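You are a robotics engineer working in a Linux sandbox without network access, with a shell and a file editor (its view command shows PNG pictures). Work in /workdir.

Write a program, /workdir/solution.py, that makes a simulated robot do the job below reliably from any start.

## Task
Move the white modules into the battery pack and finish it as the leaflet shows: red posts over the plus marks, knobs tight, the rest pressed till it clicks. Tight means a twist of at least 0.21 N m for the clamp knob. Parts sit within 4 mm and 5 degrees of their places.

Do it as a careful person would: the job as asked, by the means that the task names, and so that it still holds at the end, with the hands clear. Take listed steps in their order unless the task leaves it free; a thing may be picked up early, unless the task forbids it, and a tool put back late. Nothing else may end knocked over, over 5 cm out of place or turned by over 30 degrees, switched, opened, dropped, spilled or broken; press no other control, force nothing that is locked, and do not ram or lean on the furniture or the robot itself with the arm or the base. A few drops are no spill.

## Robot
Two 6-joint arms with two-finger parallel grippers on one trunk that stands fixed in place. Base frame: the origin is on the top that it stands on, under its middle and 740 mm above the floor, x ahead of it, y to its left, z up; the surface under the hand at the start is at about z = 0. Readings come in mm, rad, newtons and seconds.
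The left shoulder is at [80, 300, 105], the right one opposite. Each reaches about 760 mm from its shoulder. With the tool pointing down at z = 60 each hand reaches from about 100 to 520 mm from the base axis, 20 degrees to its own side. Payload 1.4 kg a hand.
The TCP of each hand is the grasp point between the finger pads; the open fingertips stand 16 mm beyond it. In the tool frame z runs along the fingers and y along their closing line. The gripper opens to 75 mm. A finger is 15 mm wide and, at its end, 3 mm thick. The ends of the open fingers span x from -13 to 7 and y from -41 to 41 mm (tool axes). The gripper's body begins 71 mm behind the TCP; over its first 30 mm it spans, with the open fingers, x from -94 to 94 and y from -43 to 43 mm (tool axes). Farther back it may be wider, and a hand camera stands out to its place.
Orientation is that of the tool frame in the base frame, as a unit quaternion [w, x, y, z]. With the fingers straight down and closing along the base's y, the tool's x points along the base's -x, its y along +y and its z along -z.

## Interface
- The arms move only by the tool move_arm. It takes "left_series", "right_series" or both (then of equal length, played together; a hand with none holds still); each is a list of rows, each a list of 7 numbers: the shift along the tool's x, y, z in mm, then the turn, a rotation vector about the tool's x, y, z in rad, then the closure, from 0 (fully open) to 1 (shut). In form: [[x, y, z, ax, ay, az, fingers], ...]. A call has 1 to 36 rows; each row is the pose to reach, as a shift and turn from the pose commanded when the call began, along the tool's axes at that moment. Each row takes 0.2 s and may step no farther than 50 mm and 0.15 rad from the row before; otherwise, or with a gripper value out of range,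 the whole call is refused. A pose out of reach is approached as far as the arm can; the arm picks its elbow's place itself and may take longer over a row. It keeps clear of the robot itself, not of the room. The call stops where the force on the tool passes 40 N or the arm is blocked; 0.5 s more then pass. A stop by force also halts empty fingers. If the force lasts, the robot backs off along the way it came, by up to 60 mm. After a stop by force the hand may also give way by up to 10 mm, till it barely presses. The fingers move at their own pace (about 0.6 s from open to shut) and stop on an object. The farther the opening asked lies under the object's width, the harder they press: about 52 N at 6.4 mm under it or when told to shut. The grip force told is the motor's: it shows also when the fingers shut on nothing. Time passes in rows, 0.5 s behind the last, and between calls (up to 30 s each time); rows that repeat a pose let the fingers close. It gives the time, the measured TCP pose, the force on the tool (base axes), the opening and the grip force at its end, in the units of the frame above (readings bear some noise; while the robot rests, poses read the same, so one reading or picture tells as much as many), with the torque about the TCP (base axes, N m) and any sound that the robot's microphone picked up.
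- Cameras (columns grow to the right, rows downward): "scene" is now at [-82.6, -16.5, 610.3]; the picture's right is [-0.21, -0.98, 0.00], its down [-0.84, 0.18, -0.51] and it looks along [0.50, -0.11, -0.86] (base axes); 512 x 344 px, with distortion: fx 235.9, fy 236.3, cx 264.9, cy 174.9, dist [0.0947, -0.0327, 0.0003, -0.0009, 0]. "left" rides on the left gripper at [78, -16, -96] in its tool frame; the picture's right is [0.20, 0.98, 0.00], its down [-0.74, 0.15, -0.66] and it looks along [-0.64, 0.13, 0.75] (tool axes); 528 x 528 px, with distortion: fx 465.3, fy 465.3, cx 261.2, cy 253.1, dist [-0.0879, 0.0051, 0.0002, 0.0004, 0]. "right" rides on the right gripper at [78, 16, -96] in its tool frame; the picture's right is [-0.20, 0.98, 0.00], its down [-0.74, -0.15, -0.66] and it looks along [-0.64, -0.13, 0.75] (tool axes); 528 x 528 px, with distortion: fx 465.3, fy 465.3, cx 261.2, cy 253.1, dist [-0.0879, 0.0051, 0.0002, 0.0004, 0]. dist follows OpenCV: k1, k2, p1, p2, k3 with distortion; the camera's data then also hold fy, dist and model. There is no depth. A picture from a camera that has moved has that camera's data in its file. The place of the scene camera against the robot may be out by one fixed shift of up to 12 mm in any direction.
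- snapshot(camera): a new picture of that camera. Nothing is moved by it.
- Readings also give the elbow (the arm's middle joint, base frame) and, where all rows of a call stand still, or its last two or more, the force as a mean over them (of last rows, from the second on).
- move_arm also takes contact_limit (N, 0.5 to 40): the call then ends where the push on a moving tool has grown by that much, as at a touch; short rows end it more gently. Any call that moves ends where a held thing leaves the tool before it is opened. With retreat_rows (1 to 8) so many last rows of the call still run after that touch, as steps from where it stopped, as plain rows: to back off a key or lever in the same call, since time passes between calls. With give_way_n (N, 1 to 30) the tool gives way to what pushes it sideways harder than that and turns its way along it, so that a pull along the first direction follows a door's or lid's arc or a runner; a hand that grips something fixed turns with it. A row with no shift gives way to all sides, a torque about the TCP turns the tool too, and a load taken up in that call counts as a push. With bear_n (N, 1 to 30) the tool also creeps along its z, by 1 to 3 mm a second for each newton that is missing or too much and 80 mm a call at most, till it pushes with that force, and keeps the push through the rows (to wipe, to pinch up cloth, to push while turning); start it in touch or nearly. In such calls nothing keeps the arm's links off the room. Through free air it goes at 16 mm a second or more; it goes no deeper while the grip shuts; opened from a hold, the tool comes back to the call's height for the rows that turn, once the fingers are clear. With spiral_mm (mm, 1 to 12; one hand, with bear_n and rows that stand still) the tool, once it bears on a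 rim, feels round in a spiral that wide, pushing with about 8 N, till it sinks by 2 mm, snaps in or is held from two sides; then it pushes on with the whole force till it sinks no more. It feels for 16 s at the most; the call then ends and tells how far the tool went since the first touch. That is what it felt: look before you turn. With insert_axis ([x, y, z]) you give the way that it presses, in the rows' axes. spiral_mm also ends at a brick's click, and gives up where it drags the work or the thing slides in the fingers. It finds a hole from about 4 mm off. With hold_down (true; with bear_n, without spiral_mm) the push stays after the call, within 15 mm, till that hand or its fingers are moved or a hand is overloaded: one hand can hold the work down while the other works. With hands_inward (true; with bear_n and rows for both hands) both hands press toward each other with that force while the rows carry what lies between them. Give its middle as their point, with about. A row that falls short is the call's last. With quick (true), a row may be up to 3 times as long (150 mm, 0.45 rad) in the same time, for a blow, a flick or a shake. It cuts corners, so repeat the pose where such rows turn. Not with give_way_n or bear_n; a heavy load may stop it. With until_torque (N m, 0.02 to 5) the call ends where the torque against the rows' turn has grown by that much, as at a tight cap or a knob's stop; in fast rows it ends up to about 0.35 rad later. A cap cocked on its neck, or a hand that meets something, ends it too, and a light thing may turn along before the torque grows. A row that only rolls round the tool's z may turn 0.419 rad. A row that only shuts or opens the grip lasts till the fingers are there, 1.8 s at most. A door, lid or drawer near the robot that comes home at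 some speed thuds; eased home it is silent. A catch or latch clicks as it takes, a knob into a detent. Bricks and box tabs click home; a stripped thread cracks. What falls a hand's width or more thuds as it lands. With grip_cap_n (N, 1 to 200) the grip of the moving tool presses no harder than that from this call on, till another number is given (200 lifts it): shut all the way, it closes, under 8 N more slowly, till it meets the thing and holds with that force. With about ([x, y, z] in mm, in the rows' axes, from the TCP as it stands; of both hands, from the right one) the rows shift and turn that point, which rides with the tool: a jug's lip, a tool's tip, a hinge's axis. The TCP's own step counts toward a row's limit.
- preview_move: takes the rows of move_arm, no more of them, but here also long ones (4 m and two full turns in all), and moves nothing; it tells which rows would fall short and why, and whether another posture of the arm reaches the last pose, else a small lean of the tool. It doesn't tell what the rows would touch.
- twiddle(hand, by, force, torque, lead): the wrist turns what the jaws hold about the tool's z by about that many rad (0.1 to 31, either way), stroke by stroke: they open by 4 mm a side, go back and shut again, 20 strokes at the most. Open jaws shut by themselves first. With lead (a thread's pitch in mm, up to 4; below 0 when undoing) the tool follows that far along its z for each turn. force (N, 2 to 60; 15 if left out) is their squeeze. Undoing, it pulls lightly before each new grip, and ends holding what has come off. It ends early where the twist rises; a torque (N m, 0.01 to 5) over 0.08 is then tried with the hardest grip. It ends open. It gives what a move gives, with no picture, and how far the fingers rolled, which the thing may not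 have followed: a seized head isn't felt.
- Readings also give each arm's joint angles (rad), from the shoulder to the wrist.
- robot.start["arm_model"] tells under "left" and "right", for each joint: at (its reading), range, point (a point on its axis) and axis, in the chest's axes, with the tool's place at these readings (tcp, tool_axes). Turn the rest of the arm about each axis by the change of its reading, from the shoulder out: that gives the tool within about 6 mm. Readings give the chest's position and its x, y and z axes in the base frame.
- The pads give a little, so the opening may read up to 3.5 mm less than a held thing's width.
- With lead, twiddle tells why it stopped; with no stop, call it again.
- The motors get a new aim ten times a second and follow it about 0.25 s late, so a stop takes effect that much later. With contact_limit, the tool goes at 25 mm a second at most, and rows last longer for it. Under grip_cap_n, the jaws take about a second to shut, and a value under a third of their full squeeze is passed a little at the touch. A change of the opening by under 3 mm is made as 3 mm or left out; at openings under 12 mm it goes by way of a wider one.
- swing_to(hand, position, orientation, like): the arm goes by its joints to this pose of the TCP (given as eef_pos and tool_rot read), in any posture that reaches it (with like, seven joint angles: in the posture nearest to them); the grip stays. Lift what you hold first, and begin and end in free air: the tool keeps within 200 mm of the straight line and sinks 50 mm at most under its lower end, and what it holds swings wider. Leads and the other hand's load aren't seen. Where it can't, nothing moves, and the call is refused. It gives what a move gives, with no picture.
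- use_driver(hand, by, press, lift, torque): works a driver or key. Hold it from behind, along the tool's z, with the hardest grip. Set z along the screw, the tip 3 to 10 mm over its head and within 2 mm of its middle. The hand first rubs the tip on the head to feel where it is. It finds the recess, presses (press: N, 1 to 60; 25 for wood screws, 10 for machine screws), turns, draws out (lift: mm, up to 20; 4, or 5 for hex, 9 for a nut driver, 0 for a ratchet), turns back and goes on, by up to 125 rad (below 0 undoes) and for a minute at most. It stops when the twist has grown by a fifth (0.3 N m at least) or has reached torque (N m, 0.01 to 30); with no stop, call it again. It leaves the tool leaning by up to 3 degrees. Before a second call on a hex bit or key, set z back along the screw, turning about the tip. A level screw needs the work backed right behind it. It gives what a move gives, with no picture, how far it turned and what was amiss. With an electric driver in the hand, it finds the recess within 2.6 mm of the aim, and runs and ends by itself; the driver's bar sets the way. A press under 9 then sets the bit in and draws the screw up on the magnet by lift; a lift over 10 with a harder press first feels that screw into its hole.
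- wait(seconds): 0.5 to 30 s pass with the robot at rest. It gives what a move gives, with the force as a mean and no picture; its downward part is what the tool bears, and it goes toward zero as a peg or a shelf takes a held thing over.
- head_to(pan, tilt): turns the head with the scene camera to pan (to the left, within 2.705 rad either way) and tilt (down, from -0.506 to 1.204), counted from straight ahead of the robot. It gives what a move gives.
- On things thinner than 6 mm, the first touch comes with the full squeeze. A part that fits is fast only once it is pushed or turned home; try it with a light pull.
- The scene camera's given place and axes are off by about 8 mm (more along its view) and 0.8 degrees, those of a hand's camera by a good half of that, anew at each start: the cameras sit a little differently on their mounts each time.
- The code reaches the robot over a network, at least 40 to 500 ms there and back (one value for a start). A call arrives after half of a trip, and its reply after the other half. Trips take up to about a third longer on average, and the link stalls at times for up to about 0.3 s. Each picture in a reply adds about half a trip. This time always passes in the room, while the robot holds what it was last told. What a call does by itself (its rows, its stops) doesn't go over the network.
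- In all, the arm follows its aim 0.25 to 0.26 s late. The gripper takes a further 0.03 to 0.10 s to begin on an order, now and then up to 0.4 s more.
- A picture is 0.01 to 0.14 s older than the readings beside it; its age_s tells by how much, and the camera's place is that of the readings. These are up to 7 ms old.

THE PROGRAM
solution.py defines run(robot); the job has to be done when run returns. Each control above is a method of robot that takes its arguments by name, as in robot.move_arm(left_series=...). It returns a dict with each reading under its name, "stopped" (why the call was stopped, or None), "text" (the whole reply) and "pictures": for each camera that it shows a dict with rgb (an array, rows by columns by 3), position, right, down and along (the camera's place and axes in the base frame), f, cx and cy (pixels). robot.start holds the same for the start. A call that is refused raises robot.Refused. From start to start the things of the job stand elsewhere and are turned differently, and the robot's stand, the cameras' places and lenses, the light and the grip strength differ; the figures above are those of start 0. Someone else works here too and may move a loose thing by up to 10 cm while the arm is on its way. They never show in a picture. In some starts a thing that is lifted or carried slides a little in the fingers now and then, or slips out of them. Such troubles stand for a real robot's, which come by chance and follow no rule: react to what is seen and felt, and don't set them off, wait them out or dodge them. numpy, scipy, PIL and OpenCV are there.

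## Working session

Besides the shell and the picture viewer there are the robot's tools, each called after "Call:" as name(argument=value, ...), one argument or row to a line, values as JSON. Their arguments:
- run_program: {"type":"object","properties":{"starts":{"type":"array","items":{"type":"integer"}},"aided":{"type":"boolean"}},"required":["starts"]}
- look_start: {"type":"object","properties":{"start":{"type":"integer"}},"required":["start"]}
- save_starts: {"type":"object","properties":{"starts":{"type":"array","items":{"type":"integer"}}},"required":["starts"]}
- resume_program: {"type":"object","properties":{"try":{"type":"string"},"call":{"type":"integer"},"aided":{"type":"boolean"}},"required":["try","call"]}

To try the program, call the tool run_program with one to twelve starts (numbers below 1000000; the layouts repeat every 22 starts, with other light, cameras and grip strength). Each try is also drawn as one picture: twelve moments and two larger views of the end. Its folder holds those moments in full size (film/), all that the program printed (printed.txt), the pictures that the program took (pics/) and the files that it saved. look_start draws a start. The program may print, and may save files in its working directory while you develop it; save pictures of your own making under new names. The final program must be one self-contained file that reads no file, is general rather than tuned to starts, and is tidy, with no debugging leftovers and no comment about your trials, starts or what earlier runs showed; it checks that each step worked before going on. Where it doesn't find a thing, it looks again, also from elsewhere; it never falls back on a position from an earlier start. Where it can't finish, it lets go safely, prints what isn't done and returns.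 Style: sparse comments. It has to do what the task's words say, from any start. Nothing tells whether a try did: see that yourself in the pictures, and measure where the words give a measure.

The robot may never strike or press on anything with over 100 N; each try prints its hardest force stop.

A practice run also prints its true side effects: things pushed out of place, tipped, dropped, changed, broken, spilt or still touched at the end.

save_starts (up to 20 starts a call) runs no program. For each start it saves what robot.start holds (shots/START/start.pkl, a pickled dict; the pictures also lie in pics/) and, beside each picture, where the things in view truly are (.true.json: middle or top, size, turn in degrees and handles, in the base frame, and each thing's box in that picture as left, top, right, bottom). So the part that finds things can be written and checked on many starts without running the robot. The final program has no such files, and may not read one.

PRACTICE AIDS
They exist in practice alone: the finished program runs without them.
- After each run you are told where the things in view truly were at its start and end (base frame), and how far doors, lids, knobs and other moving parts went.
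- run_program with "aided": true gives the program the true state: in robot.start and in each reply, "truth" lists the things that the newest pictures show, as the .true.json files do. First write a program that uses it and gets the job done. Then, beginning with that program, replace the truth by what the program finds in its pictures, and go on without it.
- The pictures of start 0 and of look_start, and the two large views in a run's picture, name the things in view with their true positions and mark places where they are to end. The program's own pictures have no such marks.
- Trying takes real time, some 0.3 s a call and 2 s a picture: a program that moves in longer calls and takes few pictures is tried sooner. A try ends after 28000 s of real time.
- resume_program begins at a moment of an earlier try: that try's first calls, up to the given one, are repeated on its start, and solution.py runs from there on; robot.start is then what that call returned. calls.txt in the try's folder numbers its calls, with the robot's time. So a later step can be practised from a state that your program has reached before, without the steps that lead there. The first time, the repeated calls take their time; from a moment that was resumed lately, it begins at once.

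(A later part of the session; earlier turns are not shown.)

```bash
cd /workdir; cat src/f_find.py
```

```text
# Finding things in a picture by their colours.

def rests_period(kind, rest):
    return kind.period if abs(rest[2, 2]) > 0.9 else 2 * math.pi


class Finder:
    def __init__(self, world, ground, eye, view):
        self.ground, self.eye, self.view = ground, eye, view
        self.lifts = {FRAME: (14, 0) if world.all(REST) else (14,), SPACER: (6, 0)}
        self.cell = 1 if eye == "scene" else 3
        columns, rows = np.meshgrid(np.arange(0, view.w, self.cell), np.arange(0, view.h, self.cell))
        self.uv = np.stack([columns, rows], -1).astype(np.float32)
        self.rays = view.rays(self.uv).reshape(-1, 3)
        self.camera = world.camera(eye)[0]
        self.near = np.zeros(columns.shape, np.float32)
        self.known = np.full(columns.shape, -1)
        self.cover(world.scene(eye))

    def cover(self, scene):
        near, colour, which = (v.reshape(self.near.shape) for v in cast(self.rays, self.camera, scene))
        hit = (which >= 0) & (near > self.near)
        self.near[hit], self.known[hit] = near[hit], colour[hit]

    def seeds(self, kind, most):
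        """Middles of the patches of a kind's colour that nothing known accounts for."""
        view, level = self.view, apply(kind.rests[0], kind.anchor)[2]
        ground = view.on_level(self.camera, self.uv, level)
        depth = (ground - self.camera[:3, 3]) @ self.camera[:3, 2]
        usable = self.ground.holds(ground) & (depth < (1200 if self.eye == "scene" else 620))
        taken = cv2.dilate((self.known >= 0).astype(np.uint8), np.ones((3, 3), np.uint8)) > 0
        like = (view.like(kind.colour) * view.valid)[::self.cell, ::self.cell] * usable * ~taken
        patch = min(kind.shape.radius * 0.35, 40) if kind not in (CHASSIS, MODULE) else 12
        size = patch * view.f[0] / np.median(depth[usable]) / self.cell if usable.any() else 1
        around = cv2.GaussianBlur(view.like(kind.colour)[::self.cell, ::self.cell].copy(), (0, 0), 3 * max(size, 1))
        like = cv2.GaussianBlur(like, (0, 0), max(size, 1)) - around * (kind.shape.radius < 60)
        reach = 2 * int(max(size, 1.5)) + 1
        rows, columns = np.nonzero((like >= cv2.dilate(like, np.ones((reach, reach), np.uint8))) & (like > 0.1))
        order = np.argsort(-like[rows, columns])[:most]
        return ground[rows[order], columns[order]]

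    def match(self, kind, poses, slide):
        """The best of these poses, each shifted in the picture by up to slide (mm): its score and the pose."""
        view, camera, shape = self.view, self.camera, kind.shape
        into = inv(camera)
        middle = apply(into @ poses[0], shape.middle)
        corners = np.vstack([apply(into @ T, shape.hull) for T in poses])
        if corners[:, 2].min() < 40:
            return -1.0, poses[0]
        uv = view.project(corners)
        step = max(shape.radius * view.f[0] / middle[2] / (30 if shape.radius > 100 else 17), 0.7)
        pad = int(slide * view.f[0] / middle[2] / step) + 1
        low, count = uv.min(0) - (3 + pad) * step, np.minimum(np.ptp(uv, axis=0) / step, 150).astype(int) + 7 + 2 * pad
        grid = low + step * np.stack(np.meshgrid(np.arange(count[0]), np.arange(count[1])), -1)
        hidden = lookup(self.near, grid / self.cell)
        shown = lookup(view.valid, grid) * (hidden < 1 / (middle[2] + 0.2 * shape.radius))
        table = lookup(view.like("table"), grid)
        inside = {c: shown * ((lookup(view.like(c), grid) if c != ANY else 0.7 - 0.7 * table) * 1.3 - 0.3 - 0.7 * table)
                  for c in np.unique(shape.colours)}
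        main = np.bincount(shape.colours, [np.prod(np.sort(np.ptp(s.corners, axis=0))[1:]) for s in shape.solids]).argmax()
        around = shown * (hidden == 0) * (table - (lookup(view.like(main), grid) if main != ANY else 0))
        inner = grid[pad:-pad, pad:-pad]
        rays, best = view.rays(inner).reshape(-1, 3), (-1.0, poses[0])
        for T in poses:
            M = inv(T) @ camera
            near, solid = (v.reshape(inner.shape[:2]) for v in shape.cast(M[:3, 3], rays @ M[:3, :3].T))
            body = near > 0
            ring = (cv2.dilate(body.astype(np.uint8), np.ones((5, 5), np.uint8)) > 0) & ~body
            total, weights = 0.0, 1e-6
            for evidence, mask in [(around, ring)] + [(inside[c], body & (shape.colours[solid] == c)) for c in inside]:
                if mask.any():
                    weight = math.sqrt(mask.sum())
                    total = total + cv2.matchTemplate(evidence.astype(np.float32), mask.astype(np.float32), cv2.TM_CCORR) / weight
                    weights += weight
            if body.any() and total.max() / weights > best[0]:
                shift = (np.array(np.unravel_index(total.argmax(), total.shape))[::-1] - pad) * step
                centre = apply(T, shape.middle)
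                there = view.on_level(camera, view.project(apply(into, centre)) + shift, centre[2])
                best = (float(total.max() / weights), shifted(T, there - centre))
        return best

    def guess(self, kind, seed, rest):
        period = rests_period(kind, rest)
        stride = min(0.3, 14 / kind.shape.radius)
        yaws = np.linspace(0, period, math.ceil(period / stride), endpoint=False)
        anchor, eye = apply(rest, kind.anchor), self.camera[:3, 3]
        seed = eye + (seed - eye) * (anchor[2] - eye[2]) / (seed[2] - eye[2])
        poses = [flat(*seed[:2], yaw) @ pose((-anchor[0], -anchor[1], 0)) @ rest for yaw in yaws]
        score, T = self.match(kind, poses, 20 if kind in (CHASSIS, MODULE) else 0.7 * kind.shape.radius)
        if score > 0.1:
            centre = pose(apply(T, kind.shape.middle) * (1, 1, 0))
            turns = np.linspace(-1, 1, 7) * min(stride, period / 2) if period > 0.1 else [0]
            score, T = self.match(kind, [centre @ flat(0, 0, a) @ inv(centre) @ T for a in turns], 0.12 * kind.shape.radius)
        return score, T

    def leaflet(self):
        """The leaflet's pose by its lower edge: paper behind it, table before it and beside its ends."""
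        def strip(x0, x1, y0, y1):
            return np.array([(x, y, 0) for x in np.linspace(x0, x1, 9) for y in (y0, y1)])

        view, into = self.view, inv(self.camera)
        taken = cv2.dilate((self.known >= 0).astype(np.float32), np.ones((3, 3), np.uint8))
        paper, table = view.like("paper") * view.valid * (1 - taken), np.maximum(view.like("table") * view.valid, 0.7 * taken)
        parts = ((paper, strip(-200, 200, 5, 14)), (table, strip(-200, 200, -14, -7)), (table, strip(224, 250, -4, 12)),
                 (table, strip(-250, -224, -4, 12)), (paper, strip(170, 200, 5, 14)), (paper, strip(-200, -170, 5, 14)),
                 (1 - table, strip(-190, 190, 50, 110)))
        places = np.stack(np.meshgrid(np.arange(330, 740, 4), np.arange(-520, 521, 8), 0), -1).reshape(-1, 1, 3)
        best = (0.0, None)
        for yaw in np.arange(-0.5, 0.51, 0.04) - math.pi / 2:
            score, left = np.ones(len(places)), np.arange(len(places))
            for evidence, points in parts:
                uv = view.project(apply(into, places[left] + points @ rz(yaw).T))
                score[left] *= 0.15 + 0.85 * lookup(evidence, uv).mean(1)
                left = left[score[left] > max(best[0], 0.02)]
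            if len(left):
                k = left[score[left].argmax()]
                best = (float(score[k]), flat(*places[k, 0, :2], yaw))
        return best

    def guesses(self, kind, least, fallen):
        if kind is LEAFLET:
            found = [self.leaflet()] if self.eye == "scene" else []
        else:
            rests = [shifted(rest, (0, 0, lift)) for rest in kind.rests for lift in self.lifts.get(kind, (0,))]
            found = [self.guess(kind, seed, rest) for seed in self.seeds(kind, 6 + kind.count) for rest in rests + kind.falls * fallen]
        return [guess for guess in found if guess[0] > least]


class Glimpse:
    """What a close view shows of a part's colours where nothing known has them."""

    def __init__(self, finder, shape):
        self.view, self.camera, self.near, self.cell, self.shape = finder.view, finder.camera, finder.near.copy(), finder.cell, shape
        self.uv, known = finder.uv.reshape(-1, 2), finder.known.ravel()
        expected = np.where(known >= 0, known, np.where(finder.ground.holds(self.view.on_level(self.camera, self.uv, 0)), TABLE, ANY))
        usual = np.where(expected == ANY, 0.85, np.maximum(self.view.likes(expected, self.uv), 0.3)).astype(np.float32)
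        self.novelty = {c: ((self.view.likes(np.full(len(usual), c), self.uv) - usual) * lookup(self.view.valid, self.uv)).reshape(self.near.shape)
                        for c in np.unique(shape.skin[2])}

    def places(self, rng, R):
        """For each turn, a middle at which some point of the part would lie in line with a new patch of its colour."""
        points, _, colours = self.shape.skin
        weight = np.ravel([cv2.GaussianBlur(e.clip(0), (0, 0), 2) ** 3 + 1e-9 for e in self.novelty.values()]).reshape(len(self.novelty), -1)
        weight = (weight / np.sqrt(weight.sum(1, keepdims=True))).astype(float)
        colour, cell = np.divmod(rng.choice(weight.size, len(R), p=weight.ravel() / weight.sum()), weight.shape[1])
        counts = np.unique(colours, return_counts=True)[1]
        k = np.argsort(colours)[(np.cumsum(counts) - counts)[colour] + rng.integers(0, counts[colour])]
        offsets = np.einsum("nij,nj->ni", R, points[k])
        return self.view.on_level(self.camera, self.uv[cell], rng.uniform(5, 100, (len(R), 1)) + offsets[:, 2:]) - offsets

    def explained(self, R, centres):
        """For many turns and middles of the part: how much of it would show, weighted by its fit and plain."""
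        points, normals, colours = self.shape.skin
        R = (R.transpose(0, 2, 1) @ self.camera[:3, :3]).astype(np.float32)
        Q = points @ R + apply(inv(self.camera), centres).astype(np.float32)[:, None]
        depth, uv = np.maximum(Q[..., 2], 60), self.view.project(Q)
        area = np.maximum(-np.sum(normals @ R * Q, axis=2), 0) / depth * (300 / depth) ** 2
        area *= (lookup(self.near, uv / self.cell) < 1 / (depth - 4)) * lookup(self.view.valid, uv)
        fit = sum(np.sum(area[:, colours == c] * lookup(e, uv[:, colours == c] / self.cell), axis=1) for c, e in self.novelty.items())
        return np.array([fit, area.sum(1)]) / len(points)


def settled(shape, R, centres, relief):
    """Lets a shape sink onto the relief from many turns and middles; gives these as they come to rest."""
    slopes = np.stack(np.meshgrid(*[np.arange(-2, 3, dtype=np.float32)] * 2), -1).reshape(-1, 2)
    for step in (0.2, 0.07, 0.025):
        P = shape.skin[0][:150] @ R.transpose(0, 2, 1).astype(np.float32)
        need = relief(P[..., :2] + centres[:, None, :2]) - P[..., 2]
        heights = (need[:, None] - step * slopes @ P[..., :2].transpose(0, 2, 1)).max(2)
        a, b = step * slopes[(heights + step * np.abs(slopes).sum(1)).argmin(1)].T
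        R = Rotation.from_rotvec(np.column_stack([np.arctan(b), -np.arctan(a), 0 * a])).as_matrix() @ R
    return R, np.column_stack([centres[:, :2], heights.min(1)])


def perches(kind, glimpses, relief, rng):
    """Guesses for a part that has dropped onto other things: poses in which it could rest there, bred by their fit."""
    shape, rests = kind.shape, np.array(kind.rests + kind.falls)[:, :3, :3]
    way = rng.integers(0, len(rests), 12000)
    R = Rotation.from_euler("z", rng.uniform(0, 2 * math.pi, (len(way), 1))).as_matrix() @ rests[way]
    centres = np.vstack([glimpse.places(rng, share) for glimpse, share in zip(glimpses, np.array_split(R, len(glimpses)))])
    for age, scale in enumerate(0.2 * 0.8 ** np.arange(11)):
        if age < 6:
            R, centres = settled(shape, R, centres, relief)
        fit, area = sum(glimpse.explained(R, centres) for glimpse in glimpses)
        order = np.argsort(10 * (centres[:, 2] > 125) - fit)
        best = [order[way[order] == k][:int(2000 * scale) // len(rests)] for k in range(len(rests))]
        guesses = [(float(fit[k] / max(area[k], 0.5)), pose(centres[k], R[k]) @ pose(-shape.middle)) for k, *_ in best if fit[k] > 0.6 * fit.max()]
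        R, centres, way = (np.concatenate([values[np.concatenate(best)]] * 8) for values in (R, centres, way))
        noise = rng.normal(size=(len(way), 6)) * scale * (np.arange(len(way)) >= len(way) // 8)[:, None]
        R, centres = Rotation.from_rotvec(noise[:, 3:] * (age > 4, age > 4, 2)).as_matrix() @ R, centres + shape.radius * noise[:, :3]
    return guesses


class Ground:
    """Where the table has been seen, in cells of 10 mm."""

    def __init__(self):
        self.points = np.stack(np.meshgrid(np.arange(-150, 851, 10.0), np.arange(-950, 951, 10.0), 0.0), -1)[:, :, 0]
        self.table = np.zeros(self.points.shape[:2], bool)
        self.bare, self.outline = self.table.copy(), self.table.astype(np.uint8)

    def under(self, scene):
        mask = np.zeros(self.table.shape, np.uint8)
        for shape, T in scene:
            for solid in shape.solids if shape is TRUNK else [shape]:
                cells = (apply(T, solid.corners) - self.points[0, 0])[:, :2] / 10
                cv2.fillConvexPoly(mask, cv2.convexHull(np.round(cells).astype(np.int32)), 1)
        return mask

    def note(self, view, camera, scene):
        Q = apply(inv(camera), self.points)
        bare = (Q[..., 2] > 50) & (Q[..., 2] < 1200) & (lookup(view.like("table") * view.valid, view.project(Q)) > 0.6)
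        self.bare |= bare
        self.table |= bare | (cv2.dilate(self.under(scene), np.ones((3, 3), np.uint8)) > 0)
        cells = cv2.findNonZero(cv2.morphologyEx(self.table.astype(np.uint8), cv2.MORPH_OPEN, np.ones((5, 5), np.uint8)))
        if cells is not None:
            cv2.fillConvexPoly(self.outline, cv2.convexHull(cells), 1)

    def holds(self, P):
        return lookup(cv2.erode(self.outline, np.ones((3, 3), np.uint8)), (P - self.points[0, 0])[..., :2] / 10) > 0

    def relief(self, scene):
        """A function that gives the height of the scene at places on the table."""
        low, high, far = self.points[0, 0, :2], self.points[-1, -1, :2], 30000.0
        grid = np.stack(np.meshgrid(*(np.arange(a, b, 2.5) for a, b in zip(low, high)), far), -1)[:, :, 0]
        near = cast(grid.reshape(-1, 3) * (1, -1, 1) / far, pose((0, 0, far), rx(math.pi)), scene)[0]
        heights = (far - 1 / near).reshape(grid.shape[:2]).astype(np.float32)
        return lambda P: lookup(heights, (P - low) / 2.5)

    def near(self, point, reach):
        return np.exp(-np.sum((self.points - point)[..., :2] ** 2, axis=-1) / reach ** 2)

    def room(self, obstacles):
        free = cv2.morphologyEx(self.table.astype(np.uint8), cv2.MORPH_CLOSE, np.ones((2, 2), np.uint8)) & ~self.under(obstacles)
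        return 10 * cv2.distanceTransform(free, cv2.DIST_L2, 5)

    def unexplained(self, scene):
        """For each cell, how much table about it has neither been seen bare nor lies by something known."""
        known = cv2.dilate(self.under(scene), np.ones((3, 3), np.uint8))
        open_cells = cv2.erode(self.outline, np.ones((5, 5), np.uint8)) & ~known & ~self.bare
        return cv2.GaussianBlur(open_cells.astype(np.float32), (0, 0), 3)


LARGE = (CHASSIS, FRAME, MODULE, FULL_RACK)
SEARCH_ORDER = ((CHASSIS,), (FRAME, MODULE, FULL_RACK), (LEAFLET,), (LINK, PLUG, MONITOR, KNOB), (STAND,), (SPACER, RED_CAP, BLACK_CAP))


class Eyes:
    def __init__(self, robot, world):
        self.robot, self.world, self.ground = robot, world, Ground()
        self.tables, self.leads = {eye: [] for eye in world.at}, []
        self.last_seen, self.lost, self.glimpses = {}, set(), {}

    def view_of(self, eye, picture):
        colour, share = table_colour(picture["rgb"])
        if share > 0.12:
            self.tables[eye].append(colour)
        view = View(picture, np.median(self.tables[eye], axis=0) if self.tables[eye] else colour)
        self.world.aim(eye, view)
        return view

    def take(self, eye):
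        return self.view_of(eye, self.robot.snapshot(camera=eye)["pictures"][eye])

    def lose(self, thing, fallen=True):
        if thing in self.world.things:
            self.world.remove(thing)
        self.last_seen[thing.kind], self.glimpses[thing.kind] = thing.T[:3, 3], []
        self.lost |= {thing.kind} if fallen else set()
        self.ground.bare &= self.ground.near(thing.T[:3, 3], 170) < 0.37

    def drop_guesses(self):
        """Forgets what rests on the head's camera as it was before the hands' cameras corrected it."""
        self.leads, self.ground.bare[:] = [], False
        for leaflet in self.world.all(LEAFLET):
            self.world.remove(leaflet)

    def lacks(self, kind):
        if kind in (FULL_RACK, SPACER) and bool(self.world.all(RACK)) != (kind is SPACER):
            return False
        return len(self.world.all(kind)) < kind.count

    def missing(self):
        return [kind for group in SEARCH_ORDER for kind in group if self.lacks(kind)]

    def shown(self, eye, view, thing):
        """The share of a thing that should show in a picture, and how much of that shows bare table instead."""
        camera, T = self.world.camera(eye)[0], self.world.where(thing)
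        Q = apply(inv(camera) @ T, thing.shape.hull)
        uv = view.project(Q)
        if Q[:, 2].max() < 30 or np.any(uv.max(0) < 0) or np.any(uv.min(0) > (view.w, view.h)):
            return 0.0, 0.0
        low, high = np.maximum(uv.min(0), -300), np.minimum(uv.max(0), 830)
        uv = np.stack(np.meshgrid(*np.linspace(low, high, 22).T), -1).reshape(-1, 2)
        uv = uv[cast(view.rays(uv), camera, [(thing.shape, T)])[2] == 0]
        if not len(uv):
            return 0.0, 0.0
        free = (cast(view.rays(uv), camera, self.world.scene(eye))[2] == self.world.things.index(thing)) * lookup(view.valid, uv)
        return float(free.mean()), float(free @ lookup(view.like("table"), uv) / (free.sum() + 1))

    def in_range(self, eye, things, farthest):
        camera, order = self.world.camera(eye)[0], []
        for thing in things:
            x, y, z = apply(inv(camera) @ self.world.where(thing), thing.shape.middle)
            if z < farthest + thing.shape.radius and max(abs(x), abs(y)) < (1.15 if eye == "scene" else 0.6) * z + 1.3 * thing.shape.radius:
                order.append(thing)
        return sorted(order, key=lambda t: KINDS.index(t.kind))

    def track(self, eye, view, things, farthest=520):
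        """Fits the things that are in range; gives those that fit."""
        return [t for t in self.in_range(eye, things, farthest) if self.world.fit(eye, view, t)]

    def look(self, eye, view=None):
        """Takes in a picture: known things are fitted, those that have gone are dropped, missing ones are sought."""
        view, world = view or self.take(eye), self.world
        farthest = 520 if eye in HANDS else 1100
        known = [t for t in world.things if t.kind is not LEAFLET and not t.hand]
        fitted = self.track(eye, view, known, farthest)
        for thing in self.in_range(eye, known, farthest):
            if thing in fitted:
                thing.support = min(thing.support + (eye in HANDS), 3)
            elif thing.loose or thing.kind is STAND:
                share, bare = self.shown(eye, view, thing)
                thing.support -= eye in HANDS and share > 0.6
                if share > 0.5 and bare > 0.55:
                    self.lose(thing)
                elif thing.support < 0:
                    dbg('DISPROVED', thing, thing.T[:3, 3]) #dbg
                    self.lose(thing, fallen=False)
        self.ground.note(view, world.camera(eye)[0], [(t.shape, t.T) for t in world.things if not t.hand])
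        fitted += self.discover(eye, view)
        for thing in fitted if eye in HANDS else ():
            if thing.kind is STAND:
                self.orient(eye, view, thing)
        return fitted

    def merit(self, eye, view, thing, T):
        """How well a thing's edges would fit a picture at that pose; nothing is taken in."""
        state, P = self.world.state(), self.world.P.copy()
        thing.T = T
        merit = self.world.fit(eye, view, thing, spread(3, 3), 0.2) or 0.0
        self.world.set_state(state)
        self.world.P = P
        return merit

    def orient(self, eye, view, stand):
        """The stand's ends look much alike, so every close view has a vote on which is which."""
        turned = stand.T @ flat(0, 0, math.pi)
        stand.votes += self.merit(eye, view, stand, stand.T) - self.merit(eye, view, stand, turned)
        if stand.votes < 0:
            dbg('stand votes %.2f' % stand.votes) #dbg
            stand.T, stand.votes = turned, -stand.votes

    def find_ends(self, eye, view, frame):
        """The frame's long edges fit wherever it lies along them, so its ends are sought by their colour."""
        x, shifts, camera = fan(280, 4), fan(96, 4), self.world.camera(eye)[0]
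        Q = apply(inv(camera) @ self.world.where(frame), np.stack(np.meshgrid(x, (-21, 0, 21), 8), -1).reshape(-1, 3))
        uv, others = view.project(Q), [entry for entry in self.world.scene(eye) if entry[0] is not frame.shape]
        steep = -Q @ camera[2, :3] > 0.55 * np.linalg.norm(Q, axis=1)
        free = (cast(view.rays(uv), camera, others)[0] * Q[:, 2] < 1.01) * lookup(view.valid, uv) * (Q[:, 2] > 40) * steep
        brass = (free * lookup(view.like("brass") - np.maximum(view.like("table"), view.like("dark")), uv)).reshape(3, -1)
        off = np.abs(x - shifts[:, None])
        scores = (off < 176) @ (brass[0] + brass[2]) + (np.abs(off - STUD) < 16) @ brass[1] - 0.04 * np.abs(shifts)
        dbg('ends %.0f gain %.1f' % (shifts[scores.argmax()], scores.max() - scores[len(shifts) // 2])) #dbg
        if scores.max() > scores[len(shifts) // 2] + 5:
            frame.T = frame.T @ pose((shifts[scores.argmax()], 0, 0))
            self.world.loosen(frame.at, spread(5 * np.abs(frame.T[:3, 0]), 0))
            self.world.fit(eye, view, frame)

    def is_upended(self, eye, view, thing):
        """Whether a fallen link or cap has turned out to be the other way up; only the holes in its foot tell."""
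        M, circle = inv(self.world.camera(eye)[0]) @ self.world.where(thing), np.array([rz(a)[0] for a in np.arange(12) * math.pi / 6])
        facing = -unit(apply(M, thing.shape.middle)) @ M[:3, 2]
        for x in thing.kind.holes if thing.dropped and abs(facing) > 0.4 else ():
            uv = view.project(apply(M, np.array([2.5 * circle, 7.3 * circle]) + (x, 0, thing.shape.high[2] * (facing > 0))))
            which = cast(view.rays(uv).reshape(-1, 3), self.world.camera(eye)[0], self.world.scene(eye))[2].reshape(2, -1)
            free = (which == self.world.things.index(thing)) & (lookup(view.valid, uv) > 0.99)
            if free.sum(1).min() > 7:
                light, sat = ([np.median(ring[used]) for ring, used in zip(lookup(image, uv), free)] for image in (view.light, view.sat))
                hollow = light[0] < light[1] - 0.12 and sat[0] > 0.4 * sat[1] - 0.1
                thing.votes += abs(facing) * (1 if hollow == (facing < 0) else -1)
                dbg('holes facing %.2f light %.2f %.2f sat %.2f %.2f votes %.2f' % (facing, *light, *sat, thing.votes)) #dbg
        upended = thing.votes < 0
        if upended:
            thing.T, thing.votes, thing.fallen = thing.T @ pose(2 * thing.shape.middle, rx(math.pi)), -thing.votes, True
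        return upended

    def merit_of_guess(self, eye, view, kind, T, doubt):
        thing = self.world.add(kind, T, doubt)
        merit = self.merit(eye, view, thing, T)
        self.world.remove(thing)
        return merit

    def rating(self, eye, view, score, T, kind):
        """How likely a guess is: by its colours, from near by also by its edges, and less so if it has the part fallen over."""
        if eye in HANDS and score > 0.25 and kind.falls:
            score += 1.3 * self.merit_of_guess(eye, view, kind, T, LYING)
        return score - 0.12 * kind.has_fallen(T)

    def discover(self, eye, view):
        finder, found = Finder(self.world, self.ground, eye, view) if self.missing() else None, []
        for group in SEARCH_ORDER:
            guesses = [(*guess, kind) for kind in group if self.lacks(kind) for guess in finder.guesses(kind, 0.15, kind in self.lost)]
            for score, T, kind in sorted(guesses, key=lambda guess: -self.rating(eye, view, *guess)):
                if self.lacks(kind) and (kind is LEAFLET or self.is_vacant(kind, T)):
                    plain = score > 0.25 if eye in HANDS or kind is LEAFLET else score > 0.42 and kind in LARGE
                    if kind is STAND:
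                        plain = plain and score > 0.5 and np.linalg.norm((T - finder.camera)[:3, 3]) < 420
                    new = self.confirm(eye, view, kind, T) if plain else []
                    if new:
                        finder.cover([(thing.shape, thing.T) for thing in new])
                    elif kind is not LEAFLET:
                        self.leads.append((kind, T, score))
                    found += new
        for kind in (kind for kind in self.missing() if kind in self.lost and kind.mass and eye in HANDS):
            found += self.discover_perched(finder, kind)
        return found

    def discover_perched(self, finder, kind):
        glimpses = self.glimpses[kind] = self.glimpses.get(kind, [])[-5:] + [Glimpse(finder, kind.shape)]
        relief = self.ground.relief([(t.shape, t.T) for t in self.world.things if not t.hand] + [(TRUNK, np.eye(4))])
        guesses = [guess for guess in perches(kind, glimpses, relief, self.world.rng) if guess[0] > 0.08]
        for score, T in sorted(guesses, key=lambda guess: -guess[0] - self.merit_of_guess(finder.eye, finder.view, kind, guess[1], PERCHED))[:1]:
            new = self.confirm(finder.eye, finder.view, kind, T, PERCHED) if score > 0.2 else []
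            dbg('perched', kind.name, '%.2f' % score, apply(T, kind.shape.middle), T[2, :3], new) #dbg
            self.leads.append((kind, T, 2 * score))
            return new
        return []

    def is_vacant(self, kind, T, overlap=10.0, without=None):
        others = [(t.shape, t.T) for t in self.world.things if not t.hand and t.kind is not LEAFLET and t is not without]
        centre = apply(T, kind.shape.middle)[None]
        return all(gap_between(kind.shape, T, shape, at, 1) > -overlap and shape.distance(apply(inv(at), centre), 1) > 0
                   for shape, at in others + [(TRUNK, np.eye(4))])

    def confirm(self, eye, view, kind, T, doubt=None):
        """Adds a thing where its edges bear the guess out, with what belongs to it."""
        world = self.world
        thing = world.add(kind, T, doubt if doubt is not None else LYING if kind in (MONITOR, PLUG) or T[2, 2] < 0.9 else ON_TABLE)
        thing.fallen, thing.dropped = kind.has_fallen(T), kind in self.lost
        if kind is LEAFLET:
            return [thing]
        least = (0.5 if eye in HANDS else 0.35) + 0.03 * thing.fallen
        shows = self.shown(eye, view, thing)[0] > (0.4 if kind in LARGE else 0.6) + 0.15 * thing.fallen
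        if not shows or not world.fit(eye, view, thing, spread(3, 3), least) or not self.is_vacant(kind, thing.T, 4.5, thing):
            world.remove(thing)
            return []
        like, tight = world.place(thing), spread((1, 1, 0.1), (0.2, 0.2, 0.7))
        if kind is FULL_RACK:
            spacers = [world.add(SPACER, thing.T @ slot, tight, like) for slot in SLOTS]
            rack = world.add(RACK, thing.T, tight, world.place(thing))
            world.remove(thing)
            return spacers + [rack]
        if kind is FRAME and not world.all(REST):
            return [thing, world.add(REST, shifted(thing.T, (0, 0, -14)), 3 * tight, like)]
        return [thing]
```

```bash
cd /workdir; export OMP_NUM_THREADS=1 OPENBLAS_NUM_THREADS=1; timeout 500 python rp.py 052_start131 766 783 770 774 778 782 2>&1 | cut -c1-200
```

```text
766 left 14 tool [ 268.25 -118.6   140.92] z [-2.56 -3.97 -8.81] F [-2.5, 3.1, -2.0] gap 62.0 q [-58.76  40.43  44.97  80.11  25.85  56.76]
767 left 36 tool [125.29 622.8  368.15] z [ 1.81  7.41 -6.46] F [1.4, 2.1, 4.8] gap 62.0 q [77.76 -2.96 57.24 74.49 -0.09  0.04]
768 left 2 tool [126.69 622.65 367.98] z [ 1.85  7.4  -6.47] F [0.0, -0.1, 0.4] gap 62.0 q [77.52 -2.88 57.16 74.57 -0.06  0.14]
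769 right 26 tool [ 193.83 -186.74  155.07] z [ -0.   0. -10.] F [-0.6, -0.5, -0.5] gap 39.8 q [ 40.38 -12.51 108.43  81.12  -1.12   5.35]
770 search ['service plug'] [ 250. -160.    0.]
770 costs [8.1]
770 snapshot
771 pick service plug left lean 49 gap 62 [ 248.24 -157.68   16.04] 
771 right 26 tool [ 136.68 -607.74  360.99] z [ 1.59 -7.18 -6.77] F [0.6, -1.0, 1.3] gap 39.8 q [-77.22  -2.99  57.62  74.08  -0.04   0.28]
772 left 36 tool [269.29 -93.14 284.5 ] z [-1.53 -8.05 -5.73] F [0.1, 0.1, 2.0] gap 62.0 q [-51.04  13.16  64.73  57.68  39.16  41.08]
773 left 11 tool [266.72 -81.32  68.19] z [-2.09 -7.26 -6.55] F [-0.2, 0.1, -0.3] gap 62.0 q [-50.91  15.65 107.6   21.88  38.9   40.97]
774 DISPROVED service plug [ 248.24 -157.68   16.04]
774 perched service plug 0.53 [ 253.36 -139.37    7.47] [-0.05 -0.98  0.17] []
774 sees False False [0.0 0.0 0.0 | 0.0 0.0 0.0]
Mishap: the service plug is not where it was
774 TROUBLE the service plug is not where it was
774 snapshot
775 left 14 tool [266.31 -80.39 141.49] z [-2.15 -7.25 -6.54] F [0.7, -0.8, 0.2] gap 62.0 q [-50.59  12.43  94.6   38.57  39.34  41.78]
776 left 36 tool [126.08 623.52 369.28] z [ 1.88  7.42 -6.43] F [0.1, 1.0, 3.5] gap 62.0 q [77.78 -2.8  56.91 74.45  0.28  0.44]
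777 right 27 tool [ 194.11 -172.01  154.49] z [  0.  -0. -10.] F [-0.5, -0.6, -1.8] gap 39.8 q [ 44.04 -10.35 106.97  80.34  -1.13   5.28]
778 search ['service plug'] [ 250. -140.    0.]
778 costs [10.3]
778 snapshot
779 pick service plug left lean 39 gap 68 [ 248.36 -157.58   16.1 ] 
779 right 27 tool [ 136.07 -609.8   359.85] z [ 1.57 -7.13 -6.83] F [-0.1, -1.6, 2.2] gap 39.8 q [-77.4   -2.38  57.14  74.36  -0.08   0.06]
780 left 36 tool [263.82 -66.6  284.59] z [-0.79 -7.39 -6.69] F [-0.1, 0.3, 1.9] gap 68.0 q [-52.4   10.94  63.46  65.34  31.36  44.48]
781 left 11 tool [268.8  -68.79  75.95] z [-1.77 -6.11 -7.72] F [0.5, -1.5, -0.4] gap 68.0 q [-52.55  16.94  99.54  36.12  31.39  44.53]
782 DISPROVED service plug [ 248.36 -157.58   16.1 ]
782 perched service plug 0.39 [ 257.55 -135.9    10.14] [-0.1  -0.99  0.14] []
782 sees False False [0.0 0.0 0.0 | 0.0 0.0 0.0]
Mishap: the service plug is not where it was
782 TROUBLE the service plug is not where it was
782 snapshot
783 left 13 tool [267.54 -67.36 142.13] z [-1.78 -6.13 -7.7 ] F [1.1, -1.1, 0.7] gap 68.0 q [-52.33  15.    86.97  50.65  31.62  44.87]
```

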